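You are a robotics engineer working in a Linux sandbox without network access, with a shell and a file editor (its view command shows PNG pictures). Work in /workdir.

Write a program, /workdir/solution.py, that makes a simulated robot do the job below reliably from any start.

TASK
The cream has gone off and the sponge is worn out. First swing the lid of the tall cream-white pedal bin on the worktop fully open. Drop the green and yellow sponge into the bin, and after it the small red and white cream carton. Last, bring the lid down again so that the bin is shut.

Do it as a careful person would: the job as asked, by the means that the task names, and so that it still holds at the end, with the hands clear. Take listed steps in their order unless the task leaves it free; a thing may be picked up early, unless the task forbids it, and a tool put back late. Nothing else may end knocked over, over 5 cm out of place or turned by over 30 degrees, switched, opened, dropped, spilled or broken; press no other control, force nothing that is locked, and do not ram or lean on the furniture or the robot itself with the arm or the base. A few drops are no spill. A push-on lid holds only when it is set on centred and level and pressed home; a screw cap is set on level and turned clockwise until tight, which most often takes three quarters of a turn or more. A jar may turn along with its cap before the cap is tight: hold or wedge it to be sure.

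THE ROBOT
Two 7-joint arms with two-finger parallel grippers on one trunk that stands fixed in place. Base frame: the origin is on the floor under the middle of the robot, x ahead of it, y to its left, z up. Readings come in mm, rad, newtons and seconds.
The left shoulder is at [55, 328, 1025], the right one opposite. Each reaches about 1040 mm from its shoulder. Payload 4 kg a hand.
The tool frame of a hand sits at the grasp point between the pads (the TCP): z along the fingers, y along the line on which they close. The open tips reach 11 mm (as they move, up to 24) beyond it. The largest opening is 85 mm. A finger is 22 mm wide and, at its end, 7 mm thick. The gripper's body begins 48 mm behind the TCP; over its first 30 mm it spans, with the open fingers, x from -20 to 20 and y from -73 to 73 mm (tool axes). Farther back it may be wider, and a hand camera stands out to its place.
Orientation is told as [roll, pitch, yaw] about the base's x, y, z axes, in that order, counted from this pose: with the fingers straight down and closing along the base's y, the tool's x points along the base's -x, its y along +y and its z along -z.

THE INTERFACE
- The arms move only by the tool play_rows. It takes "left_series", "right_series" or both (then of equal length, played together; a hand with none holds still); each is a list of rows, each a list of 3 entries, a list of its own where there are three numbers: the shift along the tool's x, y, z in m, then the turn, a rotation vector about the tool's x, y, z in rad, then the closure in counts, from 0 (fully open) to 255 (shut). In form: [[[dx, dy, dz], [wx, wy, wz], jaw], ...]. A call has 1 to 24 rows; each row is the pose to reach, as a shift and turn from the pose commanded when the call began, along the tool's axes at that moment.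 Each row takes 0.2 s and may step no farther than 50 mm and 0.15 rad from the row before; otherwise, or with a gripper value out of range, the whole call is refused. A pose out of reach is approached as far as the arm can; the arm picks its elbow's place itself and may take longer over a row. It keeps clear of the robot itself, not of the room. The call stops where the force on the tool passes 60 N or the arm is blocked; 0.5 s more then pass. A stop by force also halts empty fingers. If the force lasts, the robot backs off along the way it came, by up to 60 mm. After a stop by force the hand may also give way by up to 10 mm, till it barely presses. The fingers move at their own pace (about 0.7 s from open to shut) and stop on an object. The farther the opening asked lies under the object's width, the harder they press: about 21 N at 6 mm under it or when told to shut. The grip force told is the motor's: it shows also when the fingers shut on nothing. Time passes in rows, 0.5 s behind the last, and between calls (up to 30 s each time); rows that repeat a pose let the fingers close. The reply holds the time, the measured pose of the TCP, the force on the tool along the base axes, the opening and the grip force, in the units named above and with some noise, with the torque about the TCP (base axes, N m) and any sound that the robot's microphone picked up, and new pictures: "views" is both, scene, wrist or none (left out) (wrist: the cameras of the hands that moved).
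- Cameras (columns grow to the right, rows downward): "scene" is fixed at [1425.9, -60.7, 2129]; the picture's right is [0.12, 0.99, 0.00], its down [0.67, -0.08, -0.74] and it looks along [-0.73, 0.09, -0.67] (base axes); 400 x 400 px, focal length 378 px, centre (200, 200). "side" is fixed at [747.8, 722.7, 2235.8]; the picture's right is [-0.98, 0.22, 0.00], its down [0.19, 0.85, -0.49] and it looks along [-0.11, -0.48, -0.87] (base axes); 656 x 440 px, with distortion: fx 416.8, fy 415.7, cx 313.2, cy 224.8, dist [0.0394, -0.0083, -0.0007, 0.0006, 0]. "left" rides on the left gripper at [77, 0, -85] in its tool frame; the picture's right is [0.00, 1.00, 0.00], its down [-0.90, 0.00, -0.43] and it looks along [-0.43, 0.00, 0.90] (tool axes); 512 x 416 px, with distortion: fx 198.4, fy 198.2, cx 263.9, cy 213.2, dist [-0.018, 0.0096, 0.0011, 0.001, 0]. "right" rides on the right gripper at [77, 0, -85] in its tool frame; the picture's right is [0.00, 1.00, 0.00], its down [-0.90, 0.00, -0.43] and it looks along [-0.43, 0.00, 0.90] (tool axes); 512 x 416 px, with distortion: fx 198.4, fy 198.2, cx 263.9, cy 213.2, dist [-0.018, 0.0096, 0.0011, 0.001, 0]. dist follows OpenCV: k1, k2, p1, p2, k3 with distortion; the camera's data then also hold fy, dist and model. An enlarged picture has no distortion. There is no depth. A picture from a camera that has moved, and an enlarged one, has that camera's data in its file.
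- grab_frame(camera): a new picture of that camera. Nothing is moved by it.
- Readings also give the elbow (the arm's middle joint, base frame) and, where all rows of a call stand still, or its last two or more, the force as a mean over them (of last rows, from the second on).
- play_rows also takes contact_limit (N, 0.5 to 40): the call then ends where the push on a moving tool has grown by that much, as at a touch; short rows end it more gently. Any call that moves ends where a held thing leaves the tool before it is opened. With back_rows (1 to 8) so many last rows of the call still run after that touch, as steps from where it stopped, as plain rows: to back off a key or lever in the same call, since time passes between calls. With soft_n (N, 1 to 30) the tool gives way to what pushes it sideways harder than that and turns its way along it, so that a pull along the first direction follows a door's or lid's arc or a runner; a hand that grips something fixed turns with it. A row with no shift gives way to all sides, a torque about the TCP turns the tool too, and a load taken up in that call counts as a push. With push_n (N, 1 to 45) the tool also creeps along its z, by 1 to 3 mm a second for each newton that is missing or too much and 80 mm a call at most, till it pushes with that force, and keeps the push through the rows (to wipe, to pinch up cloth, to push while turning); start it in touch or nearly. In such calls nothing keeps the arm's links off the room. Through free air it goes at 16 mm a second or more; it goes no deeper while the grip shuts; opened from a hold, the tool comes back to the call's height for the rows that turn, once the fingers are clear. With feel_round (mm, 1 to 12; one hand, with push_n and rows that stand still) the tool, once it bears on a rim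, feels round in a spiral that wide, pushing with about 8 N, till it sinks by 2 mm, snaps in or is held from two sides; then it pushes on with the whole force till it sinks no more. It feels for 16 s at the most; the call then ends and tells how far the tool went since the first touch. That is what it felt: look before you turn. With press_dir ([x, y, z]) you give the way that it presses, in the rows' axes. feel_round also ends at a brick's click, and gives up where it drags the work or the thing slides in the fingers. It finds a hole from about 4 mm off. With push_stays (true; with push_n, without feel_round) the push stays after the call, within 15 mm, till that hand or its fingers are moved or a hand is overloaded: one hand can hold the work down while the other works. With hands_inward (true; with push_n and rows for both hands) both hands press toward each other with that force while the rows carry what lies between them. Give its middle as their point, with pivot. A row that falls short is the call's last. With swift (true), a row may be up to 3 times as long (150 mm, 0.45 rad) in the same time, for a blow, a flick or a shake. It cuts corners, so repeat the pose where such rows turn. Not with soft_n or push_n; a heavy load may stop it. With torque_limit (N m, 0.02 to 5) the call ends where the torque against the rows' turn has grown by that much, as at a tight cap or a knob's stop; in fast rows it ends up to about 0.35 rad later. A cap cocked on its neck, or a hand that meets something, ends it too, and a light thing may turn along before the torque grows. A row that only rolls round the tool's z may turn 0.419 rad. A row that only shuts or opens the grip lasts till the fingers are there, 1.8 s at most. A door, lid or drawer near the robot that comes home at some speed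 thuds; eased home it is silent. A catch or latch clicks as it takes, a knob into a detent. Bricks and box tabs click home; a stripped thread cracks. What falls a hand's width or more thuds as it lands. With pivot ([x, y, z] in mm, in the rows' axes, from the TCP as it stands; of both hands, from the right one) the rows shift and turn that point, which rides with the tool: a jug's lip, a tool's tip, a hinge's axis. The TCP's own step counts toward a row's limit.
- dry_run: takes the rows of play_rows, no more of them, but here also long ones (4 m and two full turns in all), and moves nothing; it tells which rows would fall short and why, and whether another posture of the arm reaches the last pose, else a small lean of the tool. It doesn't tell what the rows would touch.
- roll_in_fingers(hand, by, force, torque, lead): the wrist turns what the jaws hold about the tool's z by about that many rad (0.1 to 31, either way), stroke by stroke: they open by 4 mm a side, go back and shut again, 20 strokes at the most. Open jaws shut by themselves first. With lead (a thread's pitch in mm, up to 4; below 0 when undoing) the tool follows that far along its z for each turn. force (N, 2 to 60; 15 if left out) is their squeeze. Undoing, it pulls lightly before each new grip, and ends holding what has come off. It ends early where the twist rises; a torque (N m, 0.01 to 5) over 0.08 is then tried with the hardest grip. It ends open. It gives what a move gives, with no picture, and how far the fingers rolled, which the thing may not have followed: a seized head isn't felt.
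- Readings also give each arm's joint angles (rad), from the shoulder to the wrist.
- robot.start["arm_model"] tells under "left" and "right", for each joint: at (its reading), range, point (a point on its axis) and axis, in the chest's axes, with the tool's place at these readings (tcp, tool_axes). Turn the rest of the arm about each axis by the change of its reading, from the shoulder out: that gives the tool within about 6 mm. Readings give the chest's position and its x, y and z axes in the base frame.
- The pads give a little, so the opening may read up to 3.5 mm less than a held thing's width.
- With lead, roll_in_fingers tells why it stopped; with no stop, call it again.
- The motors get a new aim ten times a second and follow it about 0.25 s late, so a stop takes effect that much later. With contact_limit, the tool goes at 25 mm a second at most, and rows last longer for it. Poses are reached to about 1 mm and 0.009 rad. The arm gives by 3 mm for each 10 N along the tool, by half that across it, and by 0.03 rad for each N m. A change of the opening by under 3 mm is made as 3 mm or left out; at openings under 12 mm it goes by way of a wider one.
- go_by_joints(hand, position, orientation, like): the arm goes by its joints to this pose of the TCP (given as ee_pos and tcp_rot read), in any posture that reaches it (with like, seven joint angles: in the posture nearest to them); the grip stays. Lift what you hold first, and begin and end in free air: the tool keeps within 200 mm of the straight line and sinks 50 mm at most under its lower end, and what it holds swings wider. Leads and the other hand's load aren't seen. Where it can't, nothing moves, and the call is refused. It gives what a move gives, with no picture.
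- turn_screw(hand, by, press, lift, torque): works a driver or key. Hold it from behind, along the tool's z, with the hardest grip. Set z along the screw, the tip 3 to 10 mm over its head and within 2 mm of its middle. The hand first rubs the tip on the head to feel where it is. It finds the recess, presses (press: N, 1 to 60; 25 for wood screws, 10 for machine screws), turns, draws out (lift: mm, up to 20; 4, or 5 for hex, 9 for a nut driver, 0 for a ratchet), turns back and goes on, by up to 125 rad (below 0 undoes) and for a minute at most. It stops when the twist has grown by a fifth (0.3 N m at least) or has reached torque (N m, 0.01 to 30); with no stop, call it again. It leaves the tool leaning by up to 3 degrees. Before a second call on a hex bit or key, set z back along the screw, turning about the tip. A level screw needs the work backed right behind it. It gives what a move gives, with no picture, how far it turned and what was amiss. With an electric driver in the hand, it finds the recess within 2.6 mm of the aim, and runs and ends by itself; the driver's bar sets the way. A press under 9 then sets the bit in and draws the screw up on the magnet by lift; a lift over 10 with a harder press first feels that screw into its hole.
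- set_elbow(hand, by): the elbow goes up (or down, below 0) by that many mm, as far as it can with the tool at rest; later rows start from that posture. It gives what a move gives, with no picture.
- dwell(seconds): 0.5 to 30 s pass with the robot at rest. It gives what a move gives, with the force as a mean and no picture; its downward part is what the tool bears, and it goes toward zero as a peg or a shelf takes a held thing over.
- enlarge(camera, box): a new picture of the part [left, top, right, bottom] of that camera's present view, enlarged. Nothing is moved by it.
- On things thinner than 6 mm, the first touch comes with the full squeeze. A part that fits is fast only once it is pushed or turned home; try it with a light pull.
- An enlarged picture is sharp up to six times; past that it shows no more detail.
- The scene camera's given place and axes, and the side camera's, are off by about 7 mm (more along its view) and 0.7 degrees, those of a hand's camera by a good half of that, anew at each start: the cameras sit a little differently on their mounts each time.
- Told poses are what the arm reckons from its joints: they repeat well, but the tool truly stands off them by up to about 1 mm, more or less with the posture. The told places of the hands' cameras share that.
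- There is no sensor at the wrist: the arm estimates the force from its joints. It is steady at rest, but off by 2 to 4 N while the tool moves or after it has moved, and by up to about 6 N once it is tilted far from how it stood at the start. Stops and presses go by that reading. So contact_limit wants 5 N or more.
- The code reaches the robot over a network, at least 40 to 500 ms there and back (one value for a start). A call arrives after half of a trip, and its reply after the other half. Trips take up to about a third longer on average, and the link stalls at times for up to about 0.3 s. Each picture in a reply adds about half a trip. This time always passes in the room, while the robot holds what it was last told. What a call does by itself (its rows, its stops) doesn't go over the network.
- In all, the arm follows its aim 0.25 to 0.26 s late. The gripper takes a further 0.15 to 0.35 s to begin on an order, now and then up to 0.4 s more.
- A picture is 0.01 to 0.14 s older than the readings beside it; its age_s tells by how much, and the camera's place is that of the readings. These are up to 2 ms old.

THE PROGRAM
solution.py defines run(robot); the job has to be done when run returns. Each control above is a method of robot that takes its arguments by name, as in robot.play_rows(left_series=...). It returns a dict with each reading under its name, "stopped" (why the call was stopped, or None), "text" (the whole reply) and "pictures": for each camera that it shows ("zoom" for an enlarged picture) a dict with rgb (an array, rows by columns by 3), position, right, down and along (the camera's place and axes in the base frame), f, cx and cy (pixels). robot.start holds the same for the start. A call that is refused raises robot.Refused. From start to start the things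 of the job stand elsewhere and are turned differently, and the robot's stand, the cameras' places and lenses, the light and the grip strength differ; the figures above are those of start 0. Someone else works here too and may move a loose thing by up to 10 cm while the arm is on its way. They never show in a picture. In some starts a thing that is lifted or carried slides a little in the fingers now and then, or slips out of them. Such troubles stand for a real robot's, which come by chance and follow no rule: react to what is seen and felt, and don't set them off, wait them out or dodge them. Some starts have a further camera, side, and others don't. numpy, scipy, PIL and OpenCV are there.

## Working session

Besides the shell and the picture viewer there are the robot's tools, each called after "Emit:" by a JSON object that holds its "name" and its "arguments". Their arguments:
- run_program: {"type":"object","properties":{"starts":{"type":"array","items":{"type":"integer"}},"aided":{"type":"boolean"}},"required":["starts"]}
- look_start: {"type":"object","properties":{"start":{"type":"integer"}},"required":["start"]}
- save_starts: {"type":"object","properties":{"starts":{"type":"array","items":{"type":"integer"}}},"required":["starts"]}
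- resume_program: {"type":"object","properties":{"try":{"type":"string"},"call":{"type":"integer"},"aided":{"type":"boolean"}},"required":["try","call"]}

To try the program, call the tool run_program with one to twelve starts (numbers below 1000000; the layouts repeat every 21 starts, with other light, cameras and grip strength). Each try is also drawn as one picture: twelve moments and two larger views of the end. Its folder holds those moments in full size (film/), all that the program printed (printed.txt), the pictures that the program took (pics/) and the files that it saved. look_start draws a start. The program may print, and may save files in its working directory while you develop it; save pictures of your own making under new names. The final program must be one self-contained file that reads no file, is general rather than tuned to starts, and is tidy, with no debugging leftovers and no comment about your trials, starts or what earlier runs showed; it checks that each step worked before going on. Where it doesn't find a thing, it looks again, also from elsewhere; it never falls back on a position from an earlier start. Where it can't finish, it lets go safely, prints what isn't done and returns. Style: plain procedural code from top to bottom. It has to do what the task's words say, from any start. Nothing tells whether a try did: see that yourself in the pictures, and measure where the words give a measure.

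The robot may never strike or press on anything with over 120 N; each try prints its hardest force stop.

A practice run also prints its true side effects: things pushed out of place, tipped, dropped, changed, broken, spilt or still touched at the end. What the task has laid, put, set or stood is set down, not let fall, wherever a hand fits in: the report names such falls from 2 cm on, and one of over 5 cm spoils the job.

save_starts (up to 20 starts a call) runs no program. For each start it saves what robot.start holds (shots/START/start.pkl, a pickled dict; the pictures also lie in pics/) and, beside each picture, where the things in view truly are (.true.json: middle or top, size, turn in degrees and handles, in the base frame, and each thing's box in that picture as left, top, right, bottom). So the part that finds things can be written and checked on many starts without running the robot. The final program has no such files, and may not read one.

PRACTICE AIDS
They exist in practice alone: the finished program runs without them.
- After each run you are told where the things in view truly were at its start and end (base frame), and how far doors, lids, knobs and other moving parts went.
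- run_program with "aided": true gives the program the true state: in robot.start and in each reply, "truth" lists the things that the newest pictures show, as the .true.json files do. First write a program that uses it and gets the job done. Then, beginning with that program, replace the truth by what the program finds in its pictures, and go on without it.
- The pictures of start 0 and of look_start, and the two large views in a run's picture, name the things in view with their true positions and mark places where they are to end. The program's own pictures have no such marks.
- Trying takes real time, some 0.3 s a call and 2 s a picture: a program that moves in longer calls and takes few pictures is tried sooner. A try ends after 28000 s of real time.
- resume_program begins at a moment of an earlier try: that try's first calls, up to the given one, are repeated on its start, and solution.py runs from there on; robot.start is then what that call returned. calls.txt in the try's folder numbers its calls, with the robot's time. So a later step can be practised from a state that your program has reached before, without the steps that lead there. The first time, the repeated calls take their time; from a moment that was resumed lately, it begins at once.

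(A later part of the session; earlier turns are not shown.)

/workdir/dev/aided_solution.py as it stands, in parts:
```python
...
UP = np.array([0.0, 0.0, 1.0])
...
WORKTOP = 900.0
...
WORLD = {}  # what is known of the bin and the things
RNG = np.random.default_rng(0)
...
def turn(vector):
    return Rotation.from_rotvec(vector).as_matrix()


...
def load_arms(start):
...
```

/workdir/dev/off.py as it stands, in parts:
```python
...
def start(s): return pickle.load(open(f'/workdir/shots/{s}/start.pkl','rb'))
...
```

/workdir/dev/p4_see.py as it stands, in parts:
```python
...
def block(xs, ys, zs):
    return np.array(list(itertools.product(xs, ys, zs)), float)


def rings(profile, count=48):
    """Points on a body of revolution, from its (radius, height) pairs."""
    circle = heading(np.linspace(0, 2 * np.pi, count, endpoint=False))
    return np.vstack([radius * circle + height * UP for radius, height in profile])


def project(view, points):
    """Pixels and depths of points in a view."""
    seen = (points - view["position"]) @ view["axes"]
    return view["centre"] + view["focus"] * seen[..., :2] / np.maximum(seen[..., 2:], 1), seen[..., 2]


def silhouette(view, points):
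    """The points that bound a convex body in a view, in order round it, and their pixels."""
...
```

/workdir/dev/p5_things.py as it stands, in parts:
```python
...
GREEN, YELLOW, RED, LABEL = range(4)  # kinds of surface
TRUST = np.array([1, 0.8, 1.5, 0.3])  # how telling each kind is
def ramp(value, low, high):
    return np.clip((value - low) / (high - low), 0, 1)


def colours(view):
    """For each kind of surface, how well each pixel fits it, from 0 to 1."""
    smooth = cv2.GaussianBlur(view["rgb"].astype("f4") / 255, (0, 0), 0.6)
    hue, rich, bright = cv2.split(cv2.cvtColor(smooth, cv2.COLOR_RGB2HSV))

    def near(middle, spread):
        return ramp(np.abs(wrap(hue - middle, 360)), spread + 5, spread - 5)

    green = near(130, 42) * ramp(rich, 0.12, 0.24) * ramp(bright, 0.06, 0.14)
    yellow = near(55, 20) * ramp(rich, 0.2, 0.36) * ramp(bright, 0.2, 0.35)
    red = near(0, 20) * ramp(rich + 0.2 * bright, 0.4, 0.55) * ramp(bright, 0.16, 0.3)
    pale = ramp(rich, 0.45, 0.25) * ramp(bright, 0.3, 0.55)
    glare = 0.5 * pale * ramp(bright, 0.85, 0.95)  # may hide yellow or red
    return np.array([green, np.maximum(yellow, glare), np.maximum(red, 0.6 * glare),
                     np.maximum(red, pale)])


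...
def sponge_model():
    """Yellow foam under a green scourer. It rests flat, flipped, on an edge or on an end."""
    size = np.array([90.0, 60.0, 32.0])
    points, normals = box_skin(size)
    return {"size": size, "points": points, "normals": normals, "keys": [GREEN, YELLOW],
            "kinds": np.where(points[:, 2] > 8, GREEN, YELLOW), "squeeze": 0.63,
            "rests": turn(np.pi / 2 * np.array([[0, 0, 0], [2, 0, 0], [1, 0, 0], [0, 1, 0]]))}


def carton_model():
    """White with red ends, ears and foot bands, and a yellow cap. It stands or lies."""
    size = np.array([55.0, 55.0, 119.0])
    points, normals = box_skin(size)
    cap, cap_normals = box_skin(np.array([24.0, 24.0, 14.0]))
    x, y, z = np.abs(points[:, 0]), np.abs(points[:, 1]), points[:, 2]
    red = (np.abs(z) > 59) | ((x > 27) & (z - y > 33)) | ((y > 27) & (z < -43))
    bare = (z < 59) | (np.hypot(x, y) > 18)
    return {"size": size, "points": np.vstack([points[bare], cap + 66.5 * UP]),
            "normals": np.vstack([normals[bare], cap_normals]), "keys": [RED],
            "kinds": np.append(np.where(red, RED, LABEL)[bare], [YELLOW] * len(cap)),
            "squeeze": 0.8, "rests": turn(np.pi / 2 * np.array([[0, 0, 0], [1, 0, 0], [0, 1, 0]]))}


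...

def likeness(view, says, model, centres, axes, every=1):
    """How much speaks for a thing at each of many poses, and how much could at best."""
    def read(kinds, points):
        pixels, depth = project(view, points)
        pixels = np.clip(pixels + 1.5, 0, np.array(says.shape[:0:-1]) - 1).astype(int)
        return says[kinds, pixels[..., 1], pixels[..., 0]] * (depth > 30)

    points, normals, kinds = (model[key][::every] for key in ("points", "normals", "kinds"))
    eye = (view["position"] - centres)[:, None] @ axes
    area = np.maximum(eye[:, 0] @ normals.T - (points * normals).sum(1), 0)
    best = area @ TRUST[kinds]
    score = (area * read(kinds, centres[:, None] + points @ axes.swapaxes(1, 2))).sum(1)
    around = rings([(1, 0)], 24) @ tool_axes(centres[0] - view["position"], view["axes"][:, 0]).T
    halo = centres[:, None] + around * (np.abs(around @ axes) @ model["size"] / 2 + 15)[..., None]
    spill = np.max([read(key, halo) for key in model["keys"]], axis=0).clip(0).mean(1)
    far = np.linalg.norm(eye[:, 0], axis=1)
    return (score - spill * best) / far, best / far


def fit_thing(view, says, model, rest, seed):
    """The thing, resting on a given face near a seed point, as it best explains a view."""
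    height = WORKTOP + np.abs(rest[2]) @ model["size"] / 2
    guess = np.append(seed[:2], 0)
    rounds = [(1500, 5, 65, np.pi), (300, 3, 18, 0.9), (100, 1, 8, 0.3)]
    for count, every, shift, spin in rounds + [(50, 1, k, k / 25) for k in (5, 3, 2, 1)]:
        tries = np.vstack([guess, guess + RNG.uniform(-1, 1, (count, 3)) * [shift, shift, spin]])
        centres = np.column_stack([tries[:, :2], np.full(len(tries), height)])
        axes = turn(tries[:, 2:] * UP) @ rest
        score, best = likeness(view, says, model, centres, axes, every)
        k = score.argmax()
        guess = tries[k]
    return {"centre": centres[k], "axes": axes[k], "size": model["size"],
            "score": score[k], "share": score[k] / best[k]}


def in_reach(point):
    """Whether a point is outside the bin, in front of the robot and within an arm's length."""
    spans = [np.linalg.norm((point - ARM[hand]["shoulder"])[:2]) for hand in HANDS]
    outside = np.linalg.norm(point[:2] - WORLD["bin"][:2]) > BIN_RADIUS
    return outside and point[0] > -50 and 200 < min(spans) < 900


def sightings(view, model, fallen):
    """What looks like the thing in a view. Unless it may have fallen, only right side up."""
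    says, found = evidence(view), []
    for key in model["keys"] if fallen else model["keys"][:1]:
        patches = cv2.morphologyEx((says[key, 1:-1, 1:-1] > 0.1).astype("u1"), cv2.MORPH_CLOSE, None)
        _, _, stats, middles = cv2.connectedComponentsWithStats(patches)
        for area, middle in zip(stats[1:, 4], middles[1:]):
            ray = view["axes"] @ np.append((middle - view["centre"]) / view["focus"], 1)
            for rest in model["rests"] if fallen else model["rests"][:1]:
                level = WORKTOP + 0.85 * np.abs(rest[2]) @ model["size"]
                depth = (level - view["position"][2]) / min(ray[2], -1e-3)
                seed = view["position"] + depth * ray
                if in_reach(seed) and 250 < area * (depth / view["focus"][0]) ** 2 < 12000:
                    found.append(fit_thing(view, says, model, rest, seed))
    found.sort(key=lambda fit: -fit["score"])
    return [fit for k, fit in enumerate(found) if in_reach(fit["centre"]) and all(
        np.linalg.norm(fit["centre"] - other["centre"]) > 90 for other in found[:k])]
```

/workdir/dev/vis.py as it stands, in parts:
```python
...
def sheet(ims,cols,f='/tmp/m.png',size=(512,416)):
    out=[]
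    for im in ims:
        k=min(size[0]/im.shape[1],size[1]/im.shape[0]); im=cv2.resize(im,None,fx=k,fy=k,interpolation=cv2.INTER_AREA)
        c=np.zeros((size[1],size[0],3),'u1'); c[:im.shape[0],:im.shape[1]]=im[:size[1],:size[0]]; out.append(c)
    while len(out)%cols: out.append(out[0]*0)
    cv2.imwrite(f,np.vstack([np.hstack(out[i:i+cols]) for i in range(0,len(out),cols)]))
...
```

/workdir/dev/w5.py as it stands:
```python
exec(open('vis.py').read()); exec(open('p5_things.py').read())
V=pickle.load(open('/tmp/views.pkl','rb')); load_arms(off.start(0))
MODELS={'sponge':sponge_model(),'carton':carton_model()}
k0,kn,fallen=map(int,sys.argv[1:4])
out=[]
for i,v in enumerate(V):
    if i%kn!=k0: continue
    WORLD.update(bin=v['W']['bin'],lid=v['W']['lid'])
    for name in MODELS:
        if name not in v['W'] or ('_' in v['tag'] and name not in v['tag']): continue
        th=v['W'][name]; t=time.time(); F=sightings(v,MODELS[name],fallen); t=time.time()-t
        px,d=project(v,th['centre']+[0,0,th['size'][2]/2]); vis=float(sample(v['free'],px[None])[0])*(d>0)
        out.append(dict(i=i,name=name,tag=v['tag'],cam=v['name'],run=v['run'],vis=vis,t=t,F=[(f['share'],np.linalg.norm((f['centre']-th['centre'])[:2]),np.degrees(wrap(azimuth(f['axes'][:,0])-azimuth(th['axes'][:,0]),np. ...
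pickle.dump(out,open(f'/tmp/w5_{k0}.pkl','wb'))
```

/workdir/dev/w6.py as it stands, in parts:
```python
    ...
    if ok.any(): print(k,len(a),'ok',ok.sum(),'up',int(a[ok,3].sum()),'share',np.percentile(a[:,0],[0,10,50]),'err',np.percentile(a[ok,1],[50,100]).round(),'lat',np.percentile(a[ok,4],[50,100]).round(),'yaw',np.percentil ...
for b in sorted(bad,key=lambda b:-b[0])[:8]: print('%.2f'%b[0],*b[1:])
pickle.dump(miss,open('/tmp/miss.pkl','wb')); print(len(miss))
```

```bash
cd /workdir/dev && export OMP_NUM_THREADS=1 OPENBLAS_NUM_THREADS=1 && (python3 w5.py 0 2 1 & python3 w5.py 1 2 1; wait); sed -i 's/\[:8\]: print/[:14]: print/' w6.py; python3 w6.py | cut -c1-150; cat > w10.py <<'EOF'
exec(open('vis.py').read()); exec(open('p5_things.py').read())
V=pickle.load(open('/tmp/views_f.pkl','rb')); load_arms(off.start(0))
MODELS={'sponge':sponge_model(),'carton':carton_model()}
ims=[]
for v in V:
    WORLD.update(bin=v['W']['bin'],lid=v['W']['lid']); name=v['tag'].split('_')[0]
    t=v['T']['sponge' if name=='sponge' else 'single cream carton']; c=np.array(t['centre'])
    if c[2] in (916,966): continue
    F=sightings(v,MODELS[name],1)
    print(v['run'],v['tag'],v['name'],' | '.join('%.2f e%.0f z%.0f'%(f['share'],np.linalg.norm((f['centre']-c)[:2]),f['centre'][2]) for f in F if f['share']>.15))
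    im=v['rgb'][:,:,::-1].copy(); im=cv2.resize(im,None,fx=3,fy=3,interpolation=cv2.INTER_CUBIC)
    for f in F:
        s=f['size']/2; P=silhouette(v,f['centre']+block((-s[0],s[0]),(-s[1],s[1]),(-s[2],s[2]))@f['axes'].T)[1]
        cv2.polylines(im,[np.round((P+.5)*3-.5).astype('i4')],True,(255,255,0),1)
    px,d=project(v,c); px=px*3; k=3*110*v['focus'][0]/d
    M=np.array([[200/(2*k),0,-(px[0]-k)*200/(2*k)],[0,200/(2*k),-(px[1]-k)*200/(2*k)]])
    ims.append(cv2.warpAffine(im,M,(200,200)))
sheet(ims,6,size=(200,200))
EOF
python3 w10.py
```

```text
time [0.41 1.16 2.74]
('carton', 'carton_at') 15 ok 12 up 6 share [0.   0.   0.42] err [11. 52.] lat [ 2. 38.] yaw [ 5. 13. 20.]
('carton', 'carton_hover') 15 ok 15 up 14 share [0.51 0.75 0.87] err [ 5. 28.] lat [ 3. 25.] yaw [ 2.  5. 39.]
('carton', 'carton_near') 15 ok 15 up 14 share [0.68 0.78 0.95] err [ 4. 27.] lat [ 3. 20.] yaw [ 2.  5. 30.]
('carton', 'opened') 10 ok 9 up 7 share [0.19 0.21 0.71] err [ 9. 37.] lat [ 3. 28.] yaw [ 6. 21. 22.]
('carton', 'raised') 10 ok 9 up 9 share [0.15 0.39 0.77] err [ 9. 31.] lat [ 4. 27.] yaw [ 3.  7. 11.]
('carton', 'scene') 61 ok 57 up 57 share [0.   0.23 0.53] err [18. 38.] lat [12. 33.] yaw [ 4. 11. 39.]
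('carton', 'side') 40 ok 40 up 39 share [0.3  0.5  0.73] err [10. 39.] lat [ 5. 37.] yaw [ 3. 12. 23.]
('sponge', 'opened') 12 ok 9 up 9 share [0.   0.05 0.84] err [ 9. 27.] lat [ 2. 26.] yaw [2. 3. 3.]
('sponge', 'raised') 9 ok 8 up 8 share [0.07 0.18 0.83] err [6. 9.] lat [3. 7.] yaw [ 1.  5. 10.]
('sponge', 'scene') 62 ok 62 up 62 share [0.43 0.73 0.87] err [15. 43.] lat [ 8. 36.] yaw [ 1.  3. 14.]
('sponge', 'side') 40 ok 40 up 40 share [0.44 0.78 0.92] err [ 7. 28.] lat [ 4. 23.] yaw [ 1.  8. 89.]
('sponge', 'sponge_at') 16 ok 16 up 16 share [0.88 0.93 0.99] err [ 4. 10.] lat [2. 6.] yaw [0. 1. 1.]
('sponge', 'sponge_hover') 15 ok 15 up 15 share [0.96 0.96 0.98] err [ 5. 11.] lat [2. 9.] yaw [0. 1. 2.]
('sponge', 'sponge_near') 16 ok 16 up 16 share [0.95 1.   1.  ] err [ 5. 10.] lat [2. 7.] yaw [0. 2. 2.]
0.87 carton 88 carton_hover right 0.0 [ 450. -298.  928.]
0.84 carton 76 carton_hover right 0.0 [ 423. -466.  928.]
0.72 sponge 199 start scene -1.0 [ 511. -885.  916.]
0.72 carton 77 carton_near right 0.0 [ 438. -513.  928.]
0.71 sponge 160 start side -1.0 [ 800. -203.  916.]
0.69 carton 89 carton_near right 0.0 [ 450. -319.  928.]
0.65 carton 136 carton_hover right 0.0 [ 477. -466.  928.]
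0.62 carton 102 carton_at right 0.0 [ 597. -109.  928.]
0.61 carton 137 carton_near right 0.0 [ 466. -457.  928.]
0.60 sponge 200 start side -1.0 [ 400. -900.  916.]
0.57 carton 183 start scene 0.0 [ 343. -619.  928.]
0.57 sponge 214 start side -1.0 [ 927. -208.  916.]
0.55 carton 82 opened scene 0.0 [ 432. -199.  928.]
0.55 carton 153 start scene 0.0 [ 432. -332.  928.]
15
010_start12 carton_fallen scene 0.46 e21 z928
010_start12 carton_fallen right 0.67 e5 z928
010_start12 carton_fallen left 0.31 e8 z928
010_start12 carton_fallen side 0.49 e18 z928
010_start12 carton_fallen_close right 
010_start12 carton_fallen_close right 0.83 e6 z928
010_start2 sponge_fallen scene 0.81 e14 z945
010_start2 sponge_fallen right 0.50 e785 z916
010_start2 sponge_fallen left 
010_start2 sponge_fallen side 0.19 e14 z945
010_start2 sponge_fallen_close left 0.26 e20 z930
010_start2 sponge_fallen_close left 
010_start2 carton_fallen scene 0.57 e27 z928
010_start2 carton_fallen right 0.87 e0 z928
010_start2 carton_fallen left 
010_start2 carton_fallen side 0.53 e1 z928
010_start2 carton_fallen_close right 0.90 e3 z928
010_start2 carton_fallen_close right 0.89 e3 z928
010_start4 carton_fallen scene 0.77 e20 z928
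010_start4 carton_fallen right 0.72 e3 z928
010_start4 carton_fallen left 
010_start4 carton_fallen side 0.85 e9 z928
010_start4 carton_fallen_close right 0.80 e46 z928
010_start4 carton_fallen_close right 0.69 e7 z928
```

View /tmp/m.png

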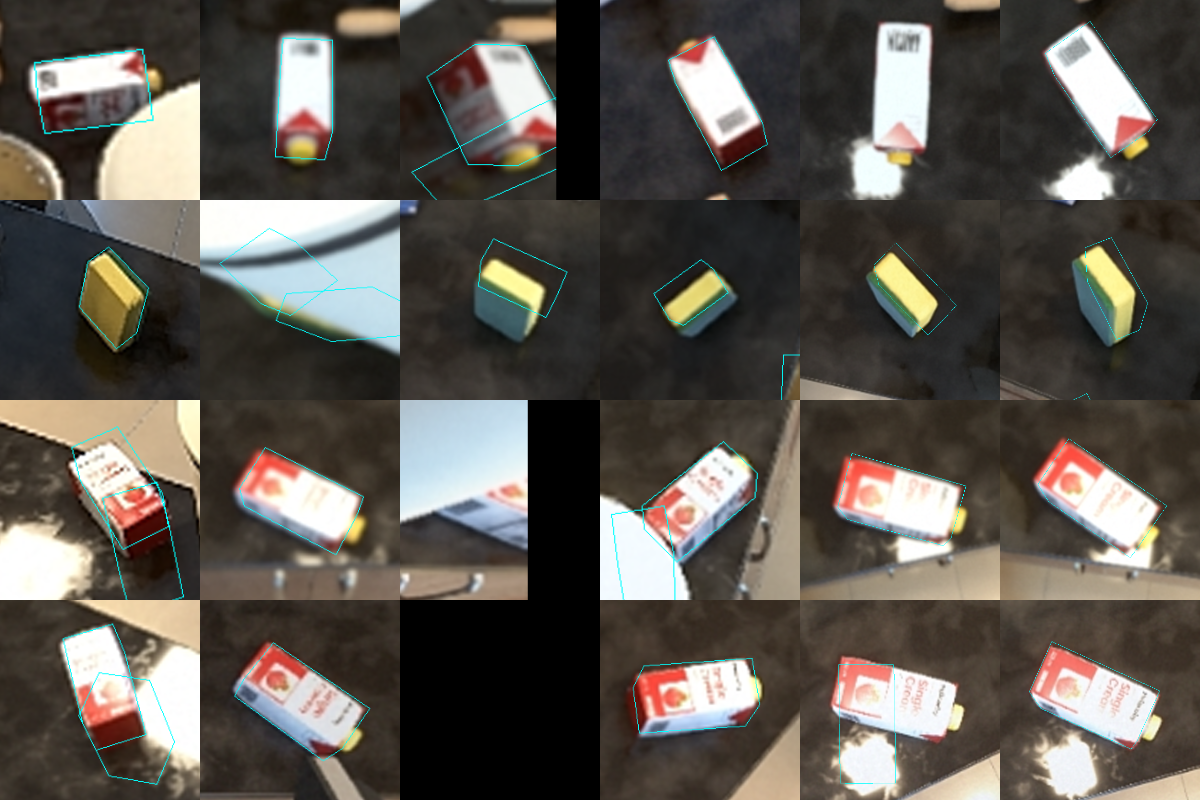

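```bash
cd /workdir/dev && export OMP_NUM_THREADS=1 OPENBLAS_NUM_THREADS=1 && python3 - <<'EOF'
s=open('p5_things.py').read()
a=s.index('def likeness'); b=s.index('def fit_thing')
s=s[:a]+'''def halo(view, size, centres, axes):
    """Pixels just outside the outline of a box, for each of many poses."""
    middle, depth = project(view, centres[:, None])
    corners = centres[:, None] + block(*np.outer(size, [-0.5, 0.5])) @ axes.swapaxes(1, 2)
    ways = rings([(1, 0)], 20)[:, :2]
    reach = ((project(view, corners)[0] - middle) @ ways.T).max(1)
    reach += 2 + 7 * view["focus"][0] / np.maximum(depth, 50)
    return middle + ways * (reach[:, None] / np.maximum(ways @ ways.T, 0.01)).min(2)[..., None]


def likeness(view, says, model, centres, axes, every):
    """How much speaks for a thing at each of many poses, and how much could at best.

    A colour that goes on beyond the thing's outline speaks against it.
    """
    def read(kinds, pixels):
        pixels = np.clip(pixels + 1.5, 0, np.array(says.shape[:0:-1]) - 1).astype(int)
        return says[kinds, pixels[..., 1], pixels[..., 0]]

    points, normals, kinds = (model[key][::every] for key in ("points", "normals", "kinds"))
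    eye = (view["position"] - centres)[:, None] @ axes
    area = np.maximum(eye[:, 0] @ normals.T - (points * normals).sum(1), 0)
    area /= np.linalg.norm(eye, axis=2)
    pixels, depth = project(view, centres[:, None] + points @ axes.swapaxes(1, 2))
    score = (area * read(kinds, pixels) * (depth > 30)).sum(1)
    around = halo(view, model["size"], centres, axes)
    for kind in np.unique(kinds):
        score -= 2 * read(kind, around).clip(0).mean(1) * (area @ (kinds == kind))
    return score, area @ TRUST[kinds]


'''+s[b:]
s=s.replace('''    glare = 0.5 * pale * ramp(bright, 0.85, 0.95)  # may hide yellow or red
    return np.array([green, np.maximum(yellow, glare), np.maximum(red, 0.6 * glare),
                     np.maximum(red, pale)])''','''    glare = 0.5 * pale * ramp(bright, 0.85, 0.95)  # may hide yellow or red
    sky = 0.5 * near(190, 20) * ramp(rich, 0.15, 0.3) * ramp(bright, 0.2, 0.3)  # may hide green
    return np.maximum([green, yellow, red, pale], [sky, glare, 0.6 * glare, red])''')
s=s.replace('250 < area','150 < area').replace('"keys": [RED],','"keys": [RED, YELLOW],')
s=s.replace(', "keys": [GREEN, YELLOW],',', "keys": [GREEN, YELLOW],')
open('p5_things.py','w').write(s)
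EOF
(python3 w5.py 0 2 1 & python3 w5.py 1 2 1; wait); python3 w6.py | grep -v _at | cut -c1-150; python3 w10.py
```

```text
time [0.99 2.38 4.12]
('carton', 'carton_hover') 15 ok 15 up 15 share [0.5  0.82 0.88] err [ 5. 11.] lat [3. 7.] yaw [1. 3. 6.]
('carton', 'carton_near') 15 ok 15 up 15 share [0.71 0.81 0.94] err [ 4. 11.] lat [3. 8.] yaw [1. 5. 7.]
('carton', 'opened') 10 ok 8 up 8 share [0.16 0.19 0.69] err [ 9. 12.] lat [ 5. 10.] yaw [4. 6. 8.]
('carton', 'raised') 10 ok 9 up 9 share [0.15 0.39 0.76] err [ 9. 32.] lat [ 4. 29.] yaw [5. 7. 7.]
('carton', 'scene') 62 ok 52 up 52 share [-0.06  0.18  0.37] err [18. 38.] lat [11. 33.] yaw [ 4. 15. 26.]
('carton', 'side') 40 ok 40 up 40 share [0.28 0.37 0.72] err [ 9. 23.] lat [ 5. 14.] yaw [ 3.  9. 15.]
('sponge', 'opened') 12 ok 9 up 9 share [0.   0.05 0.84] err [ 9. 27.] lat [ 3. 26.] yaw [2. 3. 3.]
('sponge', 'raised') 9 ok 8 up 8 share [0.07 0.18 0.83] err [7. 9.] lat [2. 8.] yaw [ 1.  7. 17.]
('sponge', 'scene') 62 ok 62 up 62 share [0.43 0.73 0.87] err [14. 42.] lat [ 7. 35.] yaw [ 1.  3. 15.]
('sponge', 'side') 40 ok 40 up 40 share [0.41 0.78 0.92] err [ 6. 27.] lat [ 4. 24.] yaw [ 1.  8. 87.]
('sponge', 'sponge_hover') 15 ok 15 up 15 share [0.96 0.96 0.98] err [ 4. 10.] lat [2. 9.] yaw [1. 2. 3.]
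('sponge', 'sponge_near') 16 ok 16 up 16 share [0.95 1.   1.  ] err [ 4. 11.] lat [2. 8.] yaw [0. 2. 2.]
0.65 sponge 199 start scene -1.0 [ 515. -888.  916.]
0.51 sponge 200 start side -1.0 [ 402. -896.  916.]
0.49 sponge 160 start side -1.0 [ 801. -199.  916.]
0.46 sponge 196 start side -1.0 [ 911. -247.  916.]
0.42 sponge 214 start side -1.0 [ 930. -204.  916.]
0.41 sponge 69 raised right -1.0 [ 863. -264.  916.]
0.41 sponge 162 start side -1.0 [ 798. -218.  916.]
0.40 sponge 188 start side -1.0 [774. 391. 916.]
0.37 sponge 206 start side -1.0 [ 799. -188.  916.]
0.37 carton 89 carton_near right 0.0 [ 437. -302.  928.]
0.34 sponge 159 start scene -1.0 [ 865. -337.  916.]
23
010_start12 carton_fallen scene 0.40 e22 z928
010_start12 carton_fallen right 0.67 e4 z928
010_start12 carton_fallen left 0.31 e9 z928
010_start12 carton_fallen side 0.49 e18 z928
010_start12 carton_fallen_close right 0.24 e48 z928
010_start12 carton_fallen_close right 0.80 e5 z928
010_start2 sponge_fallen scene 0.82 e15 z945
010_start2 sponge_fallen right 0.19 e21 z930
010_start2 sponge_fallen left 0.37 e6 z945
010_start2 sponge_fallen side 0.18 e10 z945
010_start2 sponge_fallen_close left 0.70 e4 z945
010_start2 sponge_fallen_close left 0.55 e5 z945
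010_start2 carton_fallen scene 0.49 e20 z928
010_start2 carton_fallen right 0.80 e3 z928 | 0.21 e367 z928 | 0.18 e350 z928
010_start2 carton_fallen left 
010_start2 carton_fallen side 0.51 e4 z928
010_start2 carton_fallen_close right 0.75 e4 z928
010_start2 carton_fallen_close right 0.79 e3 z928
010_start4 carton_fallen scene 0.64 e16 z928
010_start4 carton_fallen right 0.73 e4 z928
010_start4 carton_fallen left 
010_start4 carton_fallen side 0.86 e9 z928
010_start4 carton_fallen_close right 0.43 e10 z928 | 0.32 e399 z928
010_start4 carton_fallen_close right 0.73 e3 z928 | 0.19 e415 z928
```

View /tmp/m.png

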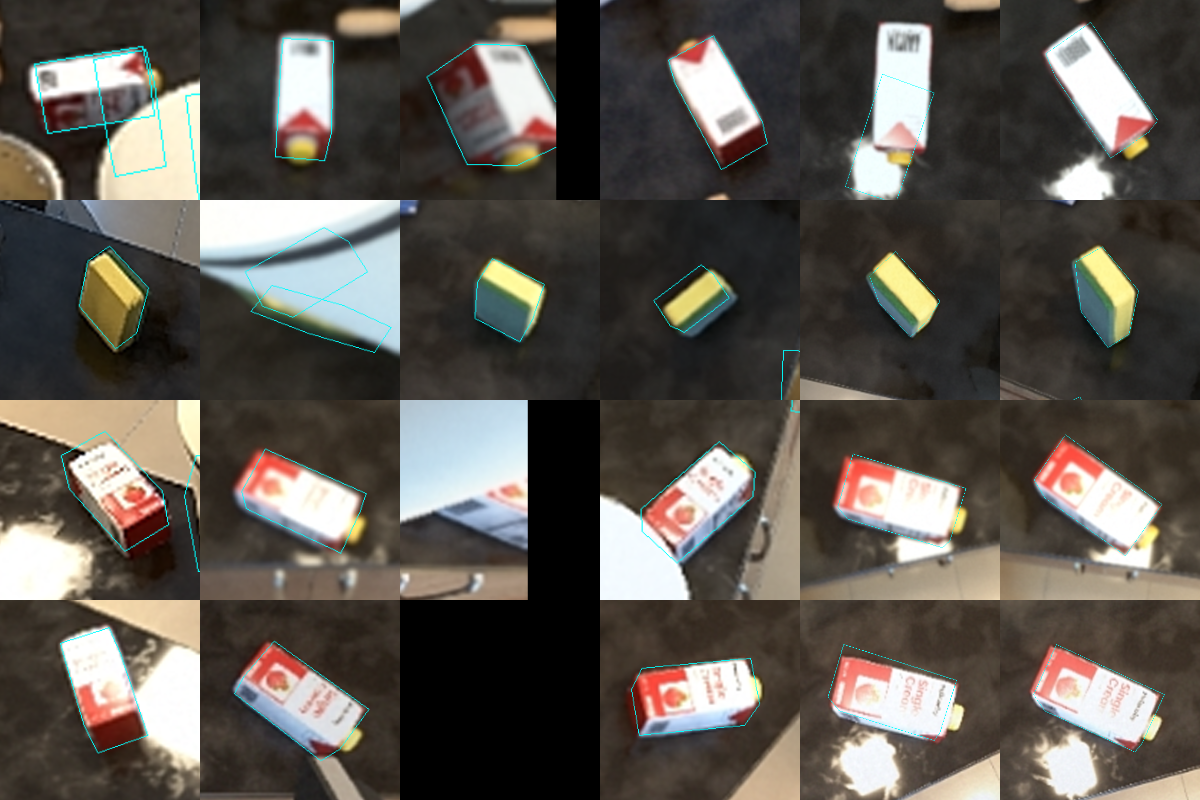

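```bash
cd /workdir/dev && export OMP_NUM_THREADS=1 OPENBLAS_NUM_THREADS=1 && python3 - <<'EOF'
s=open('p5_things.py').read()
a=s.index('def fit_thing'); b=s.index('def in_reach')
s=s[:a]+'''def fit_thing(view, says, model, rest, seed):
    """The thing, resting on a given face and covering a seed point, as it best explains a view."""
    extent = np.abs(rest) @ model["size"]
    yaws = RNG.uniform(-np.pi, np.pi, (1500, 1))
    offsets = turn(yaws * UP) @ (RNG.uniform(-0.6, 0.6, (1500, 3)) * extent)[..., None]
    tries = np.hstack([seed[:2] + offsets[:, :2, 0], yaws])
    for every, keep, spread in [(5, 12, 12), (3, 5, 8), (1, 2, 5), (1, 1, 3), (1, 1, 2), (1, 1, 0)]:
        centres = np.column_stack([tries[:, :2], np.full(len(tries), WORKTOP + extent[2] / 2)])
        axes = turn(tries[:, 2:] * UP) @ rest
        score, best = likeness(view, says, model, centres, axes, every)
        kept = tries[np.argsort(-score)[:keep]]
        tries = np.repeat(kept, 40, 0) + RNG.uniform(-1, 1, (40 * keep, 3)) * spread * [1, 1, 0.03]
        tries = np.vstack([kept, tries])
    k = score.argmax()
    return {"centre": centres[k], "axes": axes[k], "size": model["size"],
            "score": score[k], "share": score[k] / best[k]}


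'''+s[b:]
open('p5_things.py','w').write(s)
EOF
(python3 w5.py 0 2 0 & python3 w5.py 1 2 0; wait); python3 w6.py | grep -v _at | cut -c1-150 | head -16; python3 w10.py | grep close
```

```text
time [0.09 0.21 0.48]
('carton', 'carton_hover') 15 ok 15 up 15 share [0.51 0.81 0.86] err [ 5. 11.] lat [4. 8.] yaw [1. 2. 6.]
('carton', 'carton_near') 15 ok 15 up 15 share [0.67 0.79 0.91] err [ 4. 11.] lat [2. 8.] yaw [2. 5. 8.]
('carton', 'opened') 9 ok 8 up 8 share [0.19 0.38 0.71] err [ 9. 14.] lat [ 4. 12.] yaw [4. 7. 8.]
('carton', 'raised') 9 ok 9 up 9 share [0.42 0.44 0.76] err [ 8. 31.] lat [ 3. 28.] yaw [4. 6. 9.]
('carton', 'scene') 61 ok 51 up 51 share [-0.07  0.19  0.39] err [17. 38.] lat [11. 33.] yaw [ 4. 10. 22.]
('carton', 'side') 40 ok 40 up 40 share [0.23 0.36 0.71] err [ 9. 24.] lat [ 5. 14.] yaw [ 3.  9. 16.]
('sponge', 'opened') 10 ok 9 up 9 share [0.   0.66 0.85] err [ 9. 27.] lat [ 3. 26.] yaw [2. 3. 3.]
('sponge', 'raised') 9 ok 8 up 8 share [0.14 0.19 0.82] err [ 6. 30.] lat [ 2. 13.] yaw [ 1. 37. 88.]
('sponge', 'scene') 62 ok 62 up 62 share [0.41 0.72 0.86] err [15. 42.] lat [ 8. 35.] yaw [ 1.  4. 15.]
('sponge', 'side') 40 ok 40 up 40 share [0.42 0.78 0.92] err [ 7. 28.] lat [ 4. 25.] yaw [ 1.  9. 88.]
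('sponge', 'sponge_hover') 15 ok 15 up 15 share [0.96 0.96 0.98] err [ 4. 11.] lat [ 1. 10.] yaw [1. 2. 4.]
('sponge', 'sponge_near') 16 ok 16 up 16 share [0.95 0.99 1.  ] err [ 5. 11.] lat [2. 7.] yaw [0. 2. 3.]
0.05 carton 142 start side 1.0 [ 504. -365.  960.]
0.05 carton 92 raised left 1.0 [ 775. -570.  960.]
0.03 carton 175 start scene 1.0 [ 635. -179.  960.]
010_start12 carton_fallen_close right 0.38 e5 z928
010_start12 carton_fallen_close right 0.81 e5 z928
010_start2 sponge_fallen_close left 0.57 e8 z930
010_start2 sponge_fallen_close left 0.58 e20 z930
010_start2 carton_fallen_close right 0.75 e5 z928
010_start2 carton_fallen_close right 0.77 e3 z928
010_start4 carton_fallen_close right 0.62 e5 z928 | 0.32 e399 z928
010_start4 carton_fallen_close right 0.72 e2 z928 | 0.20 e419 z928
```

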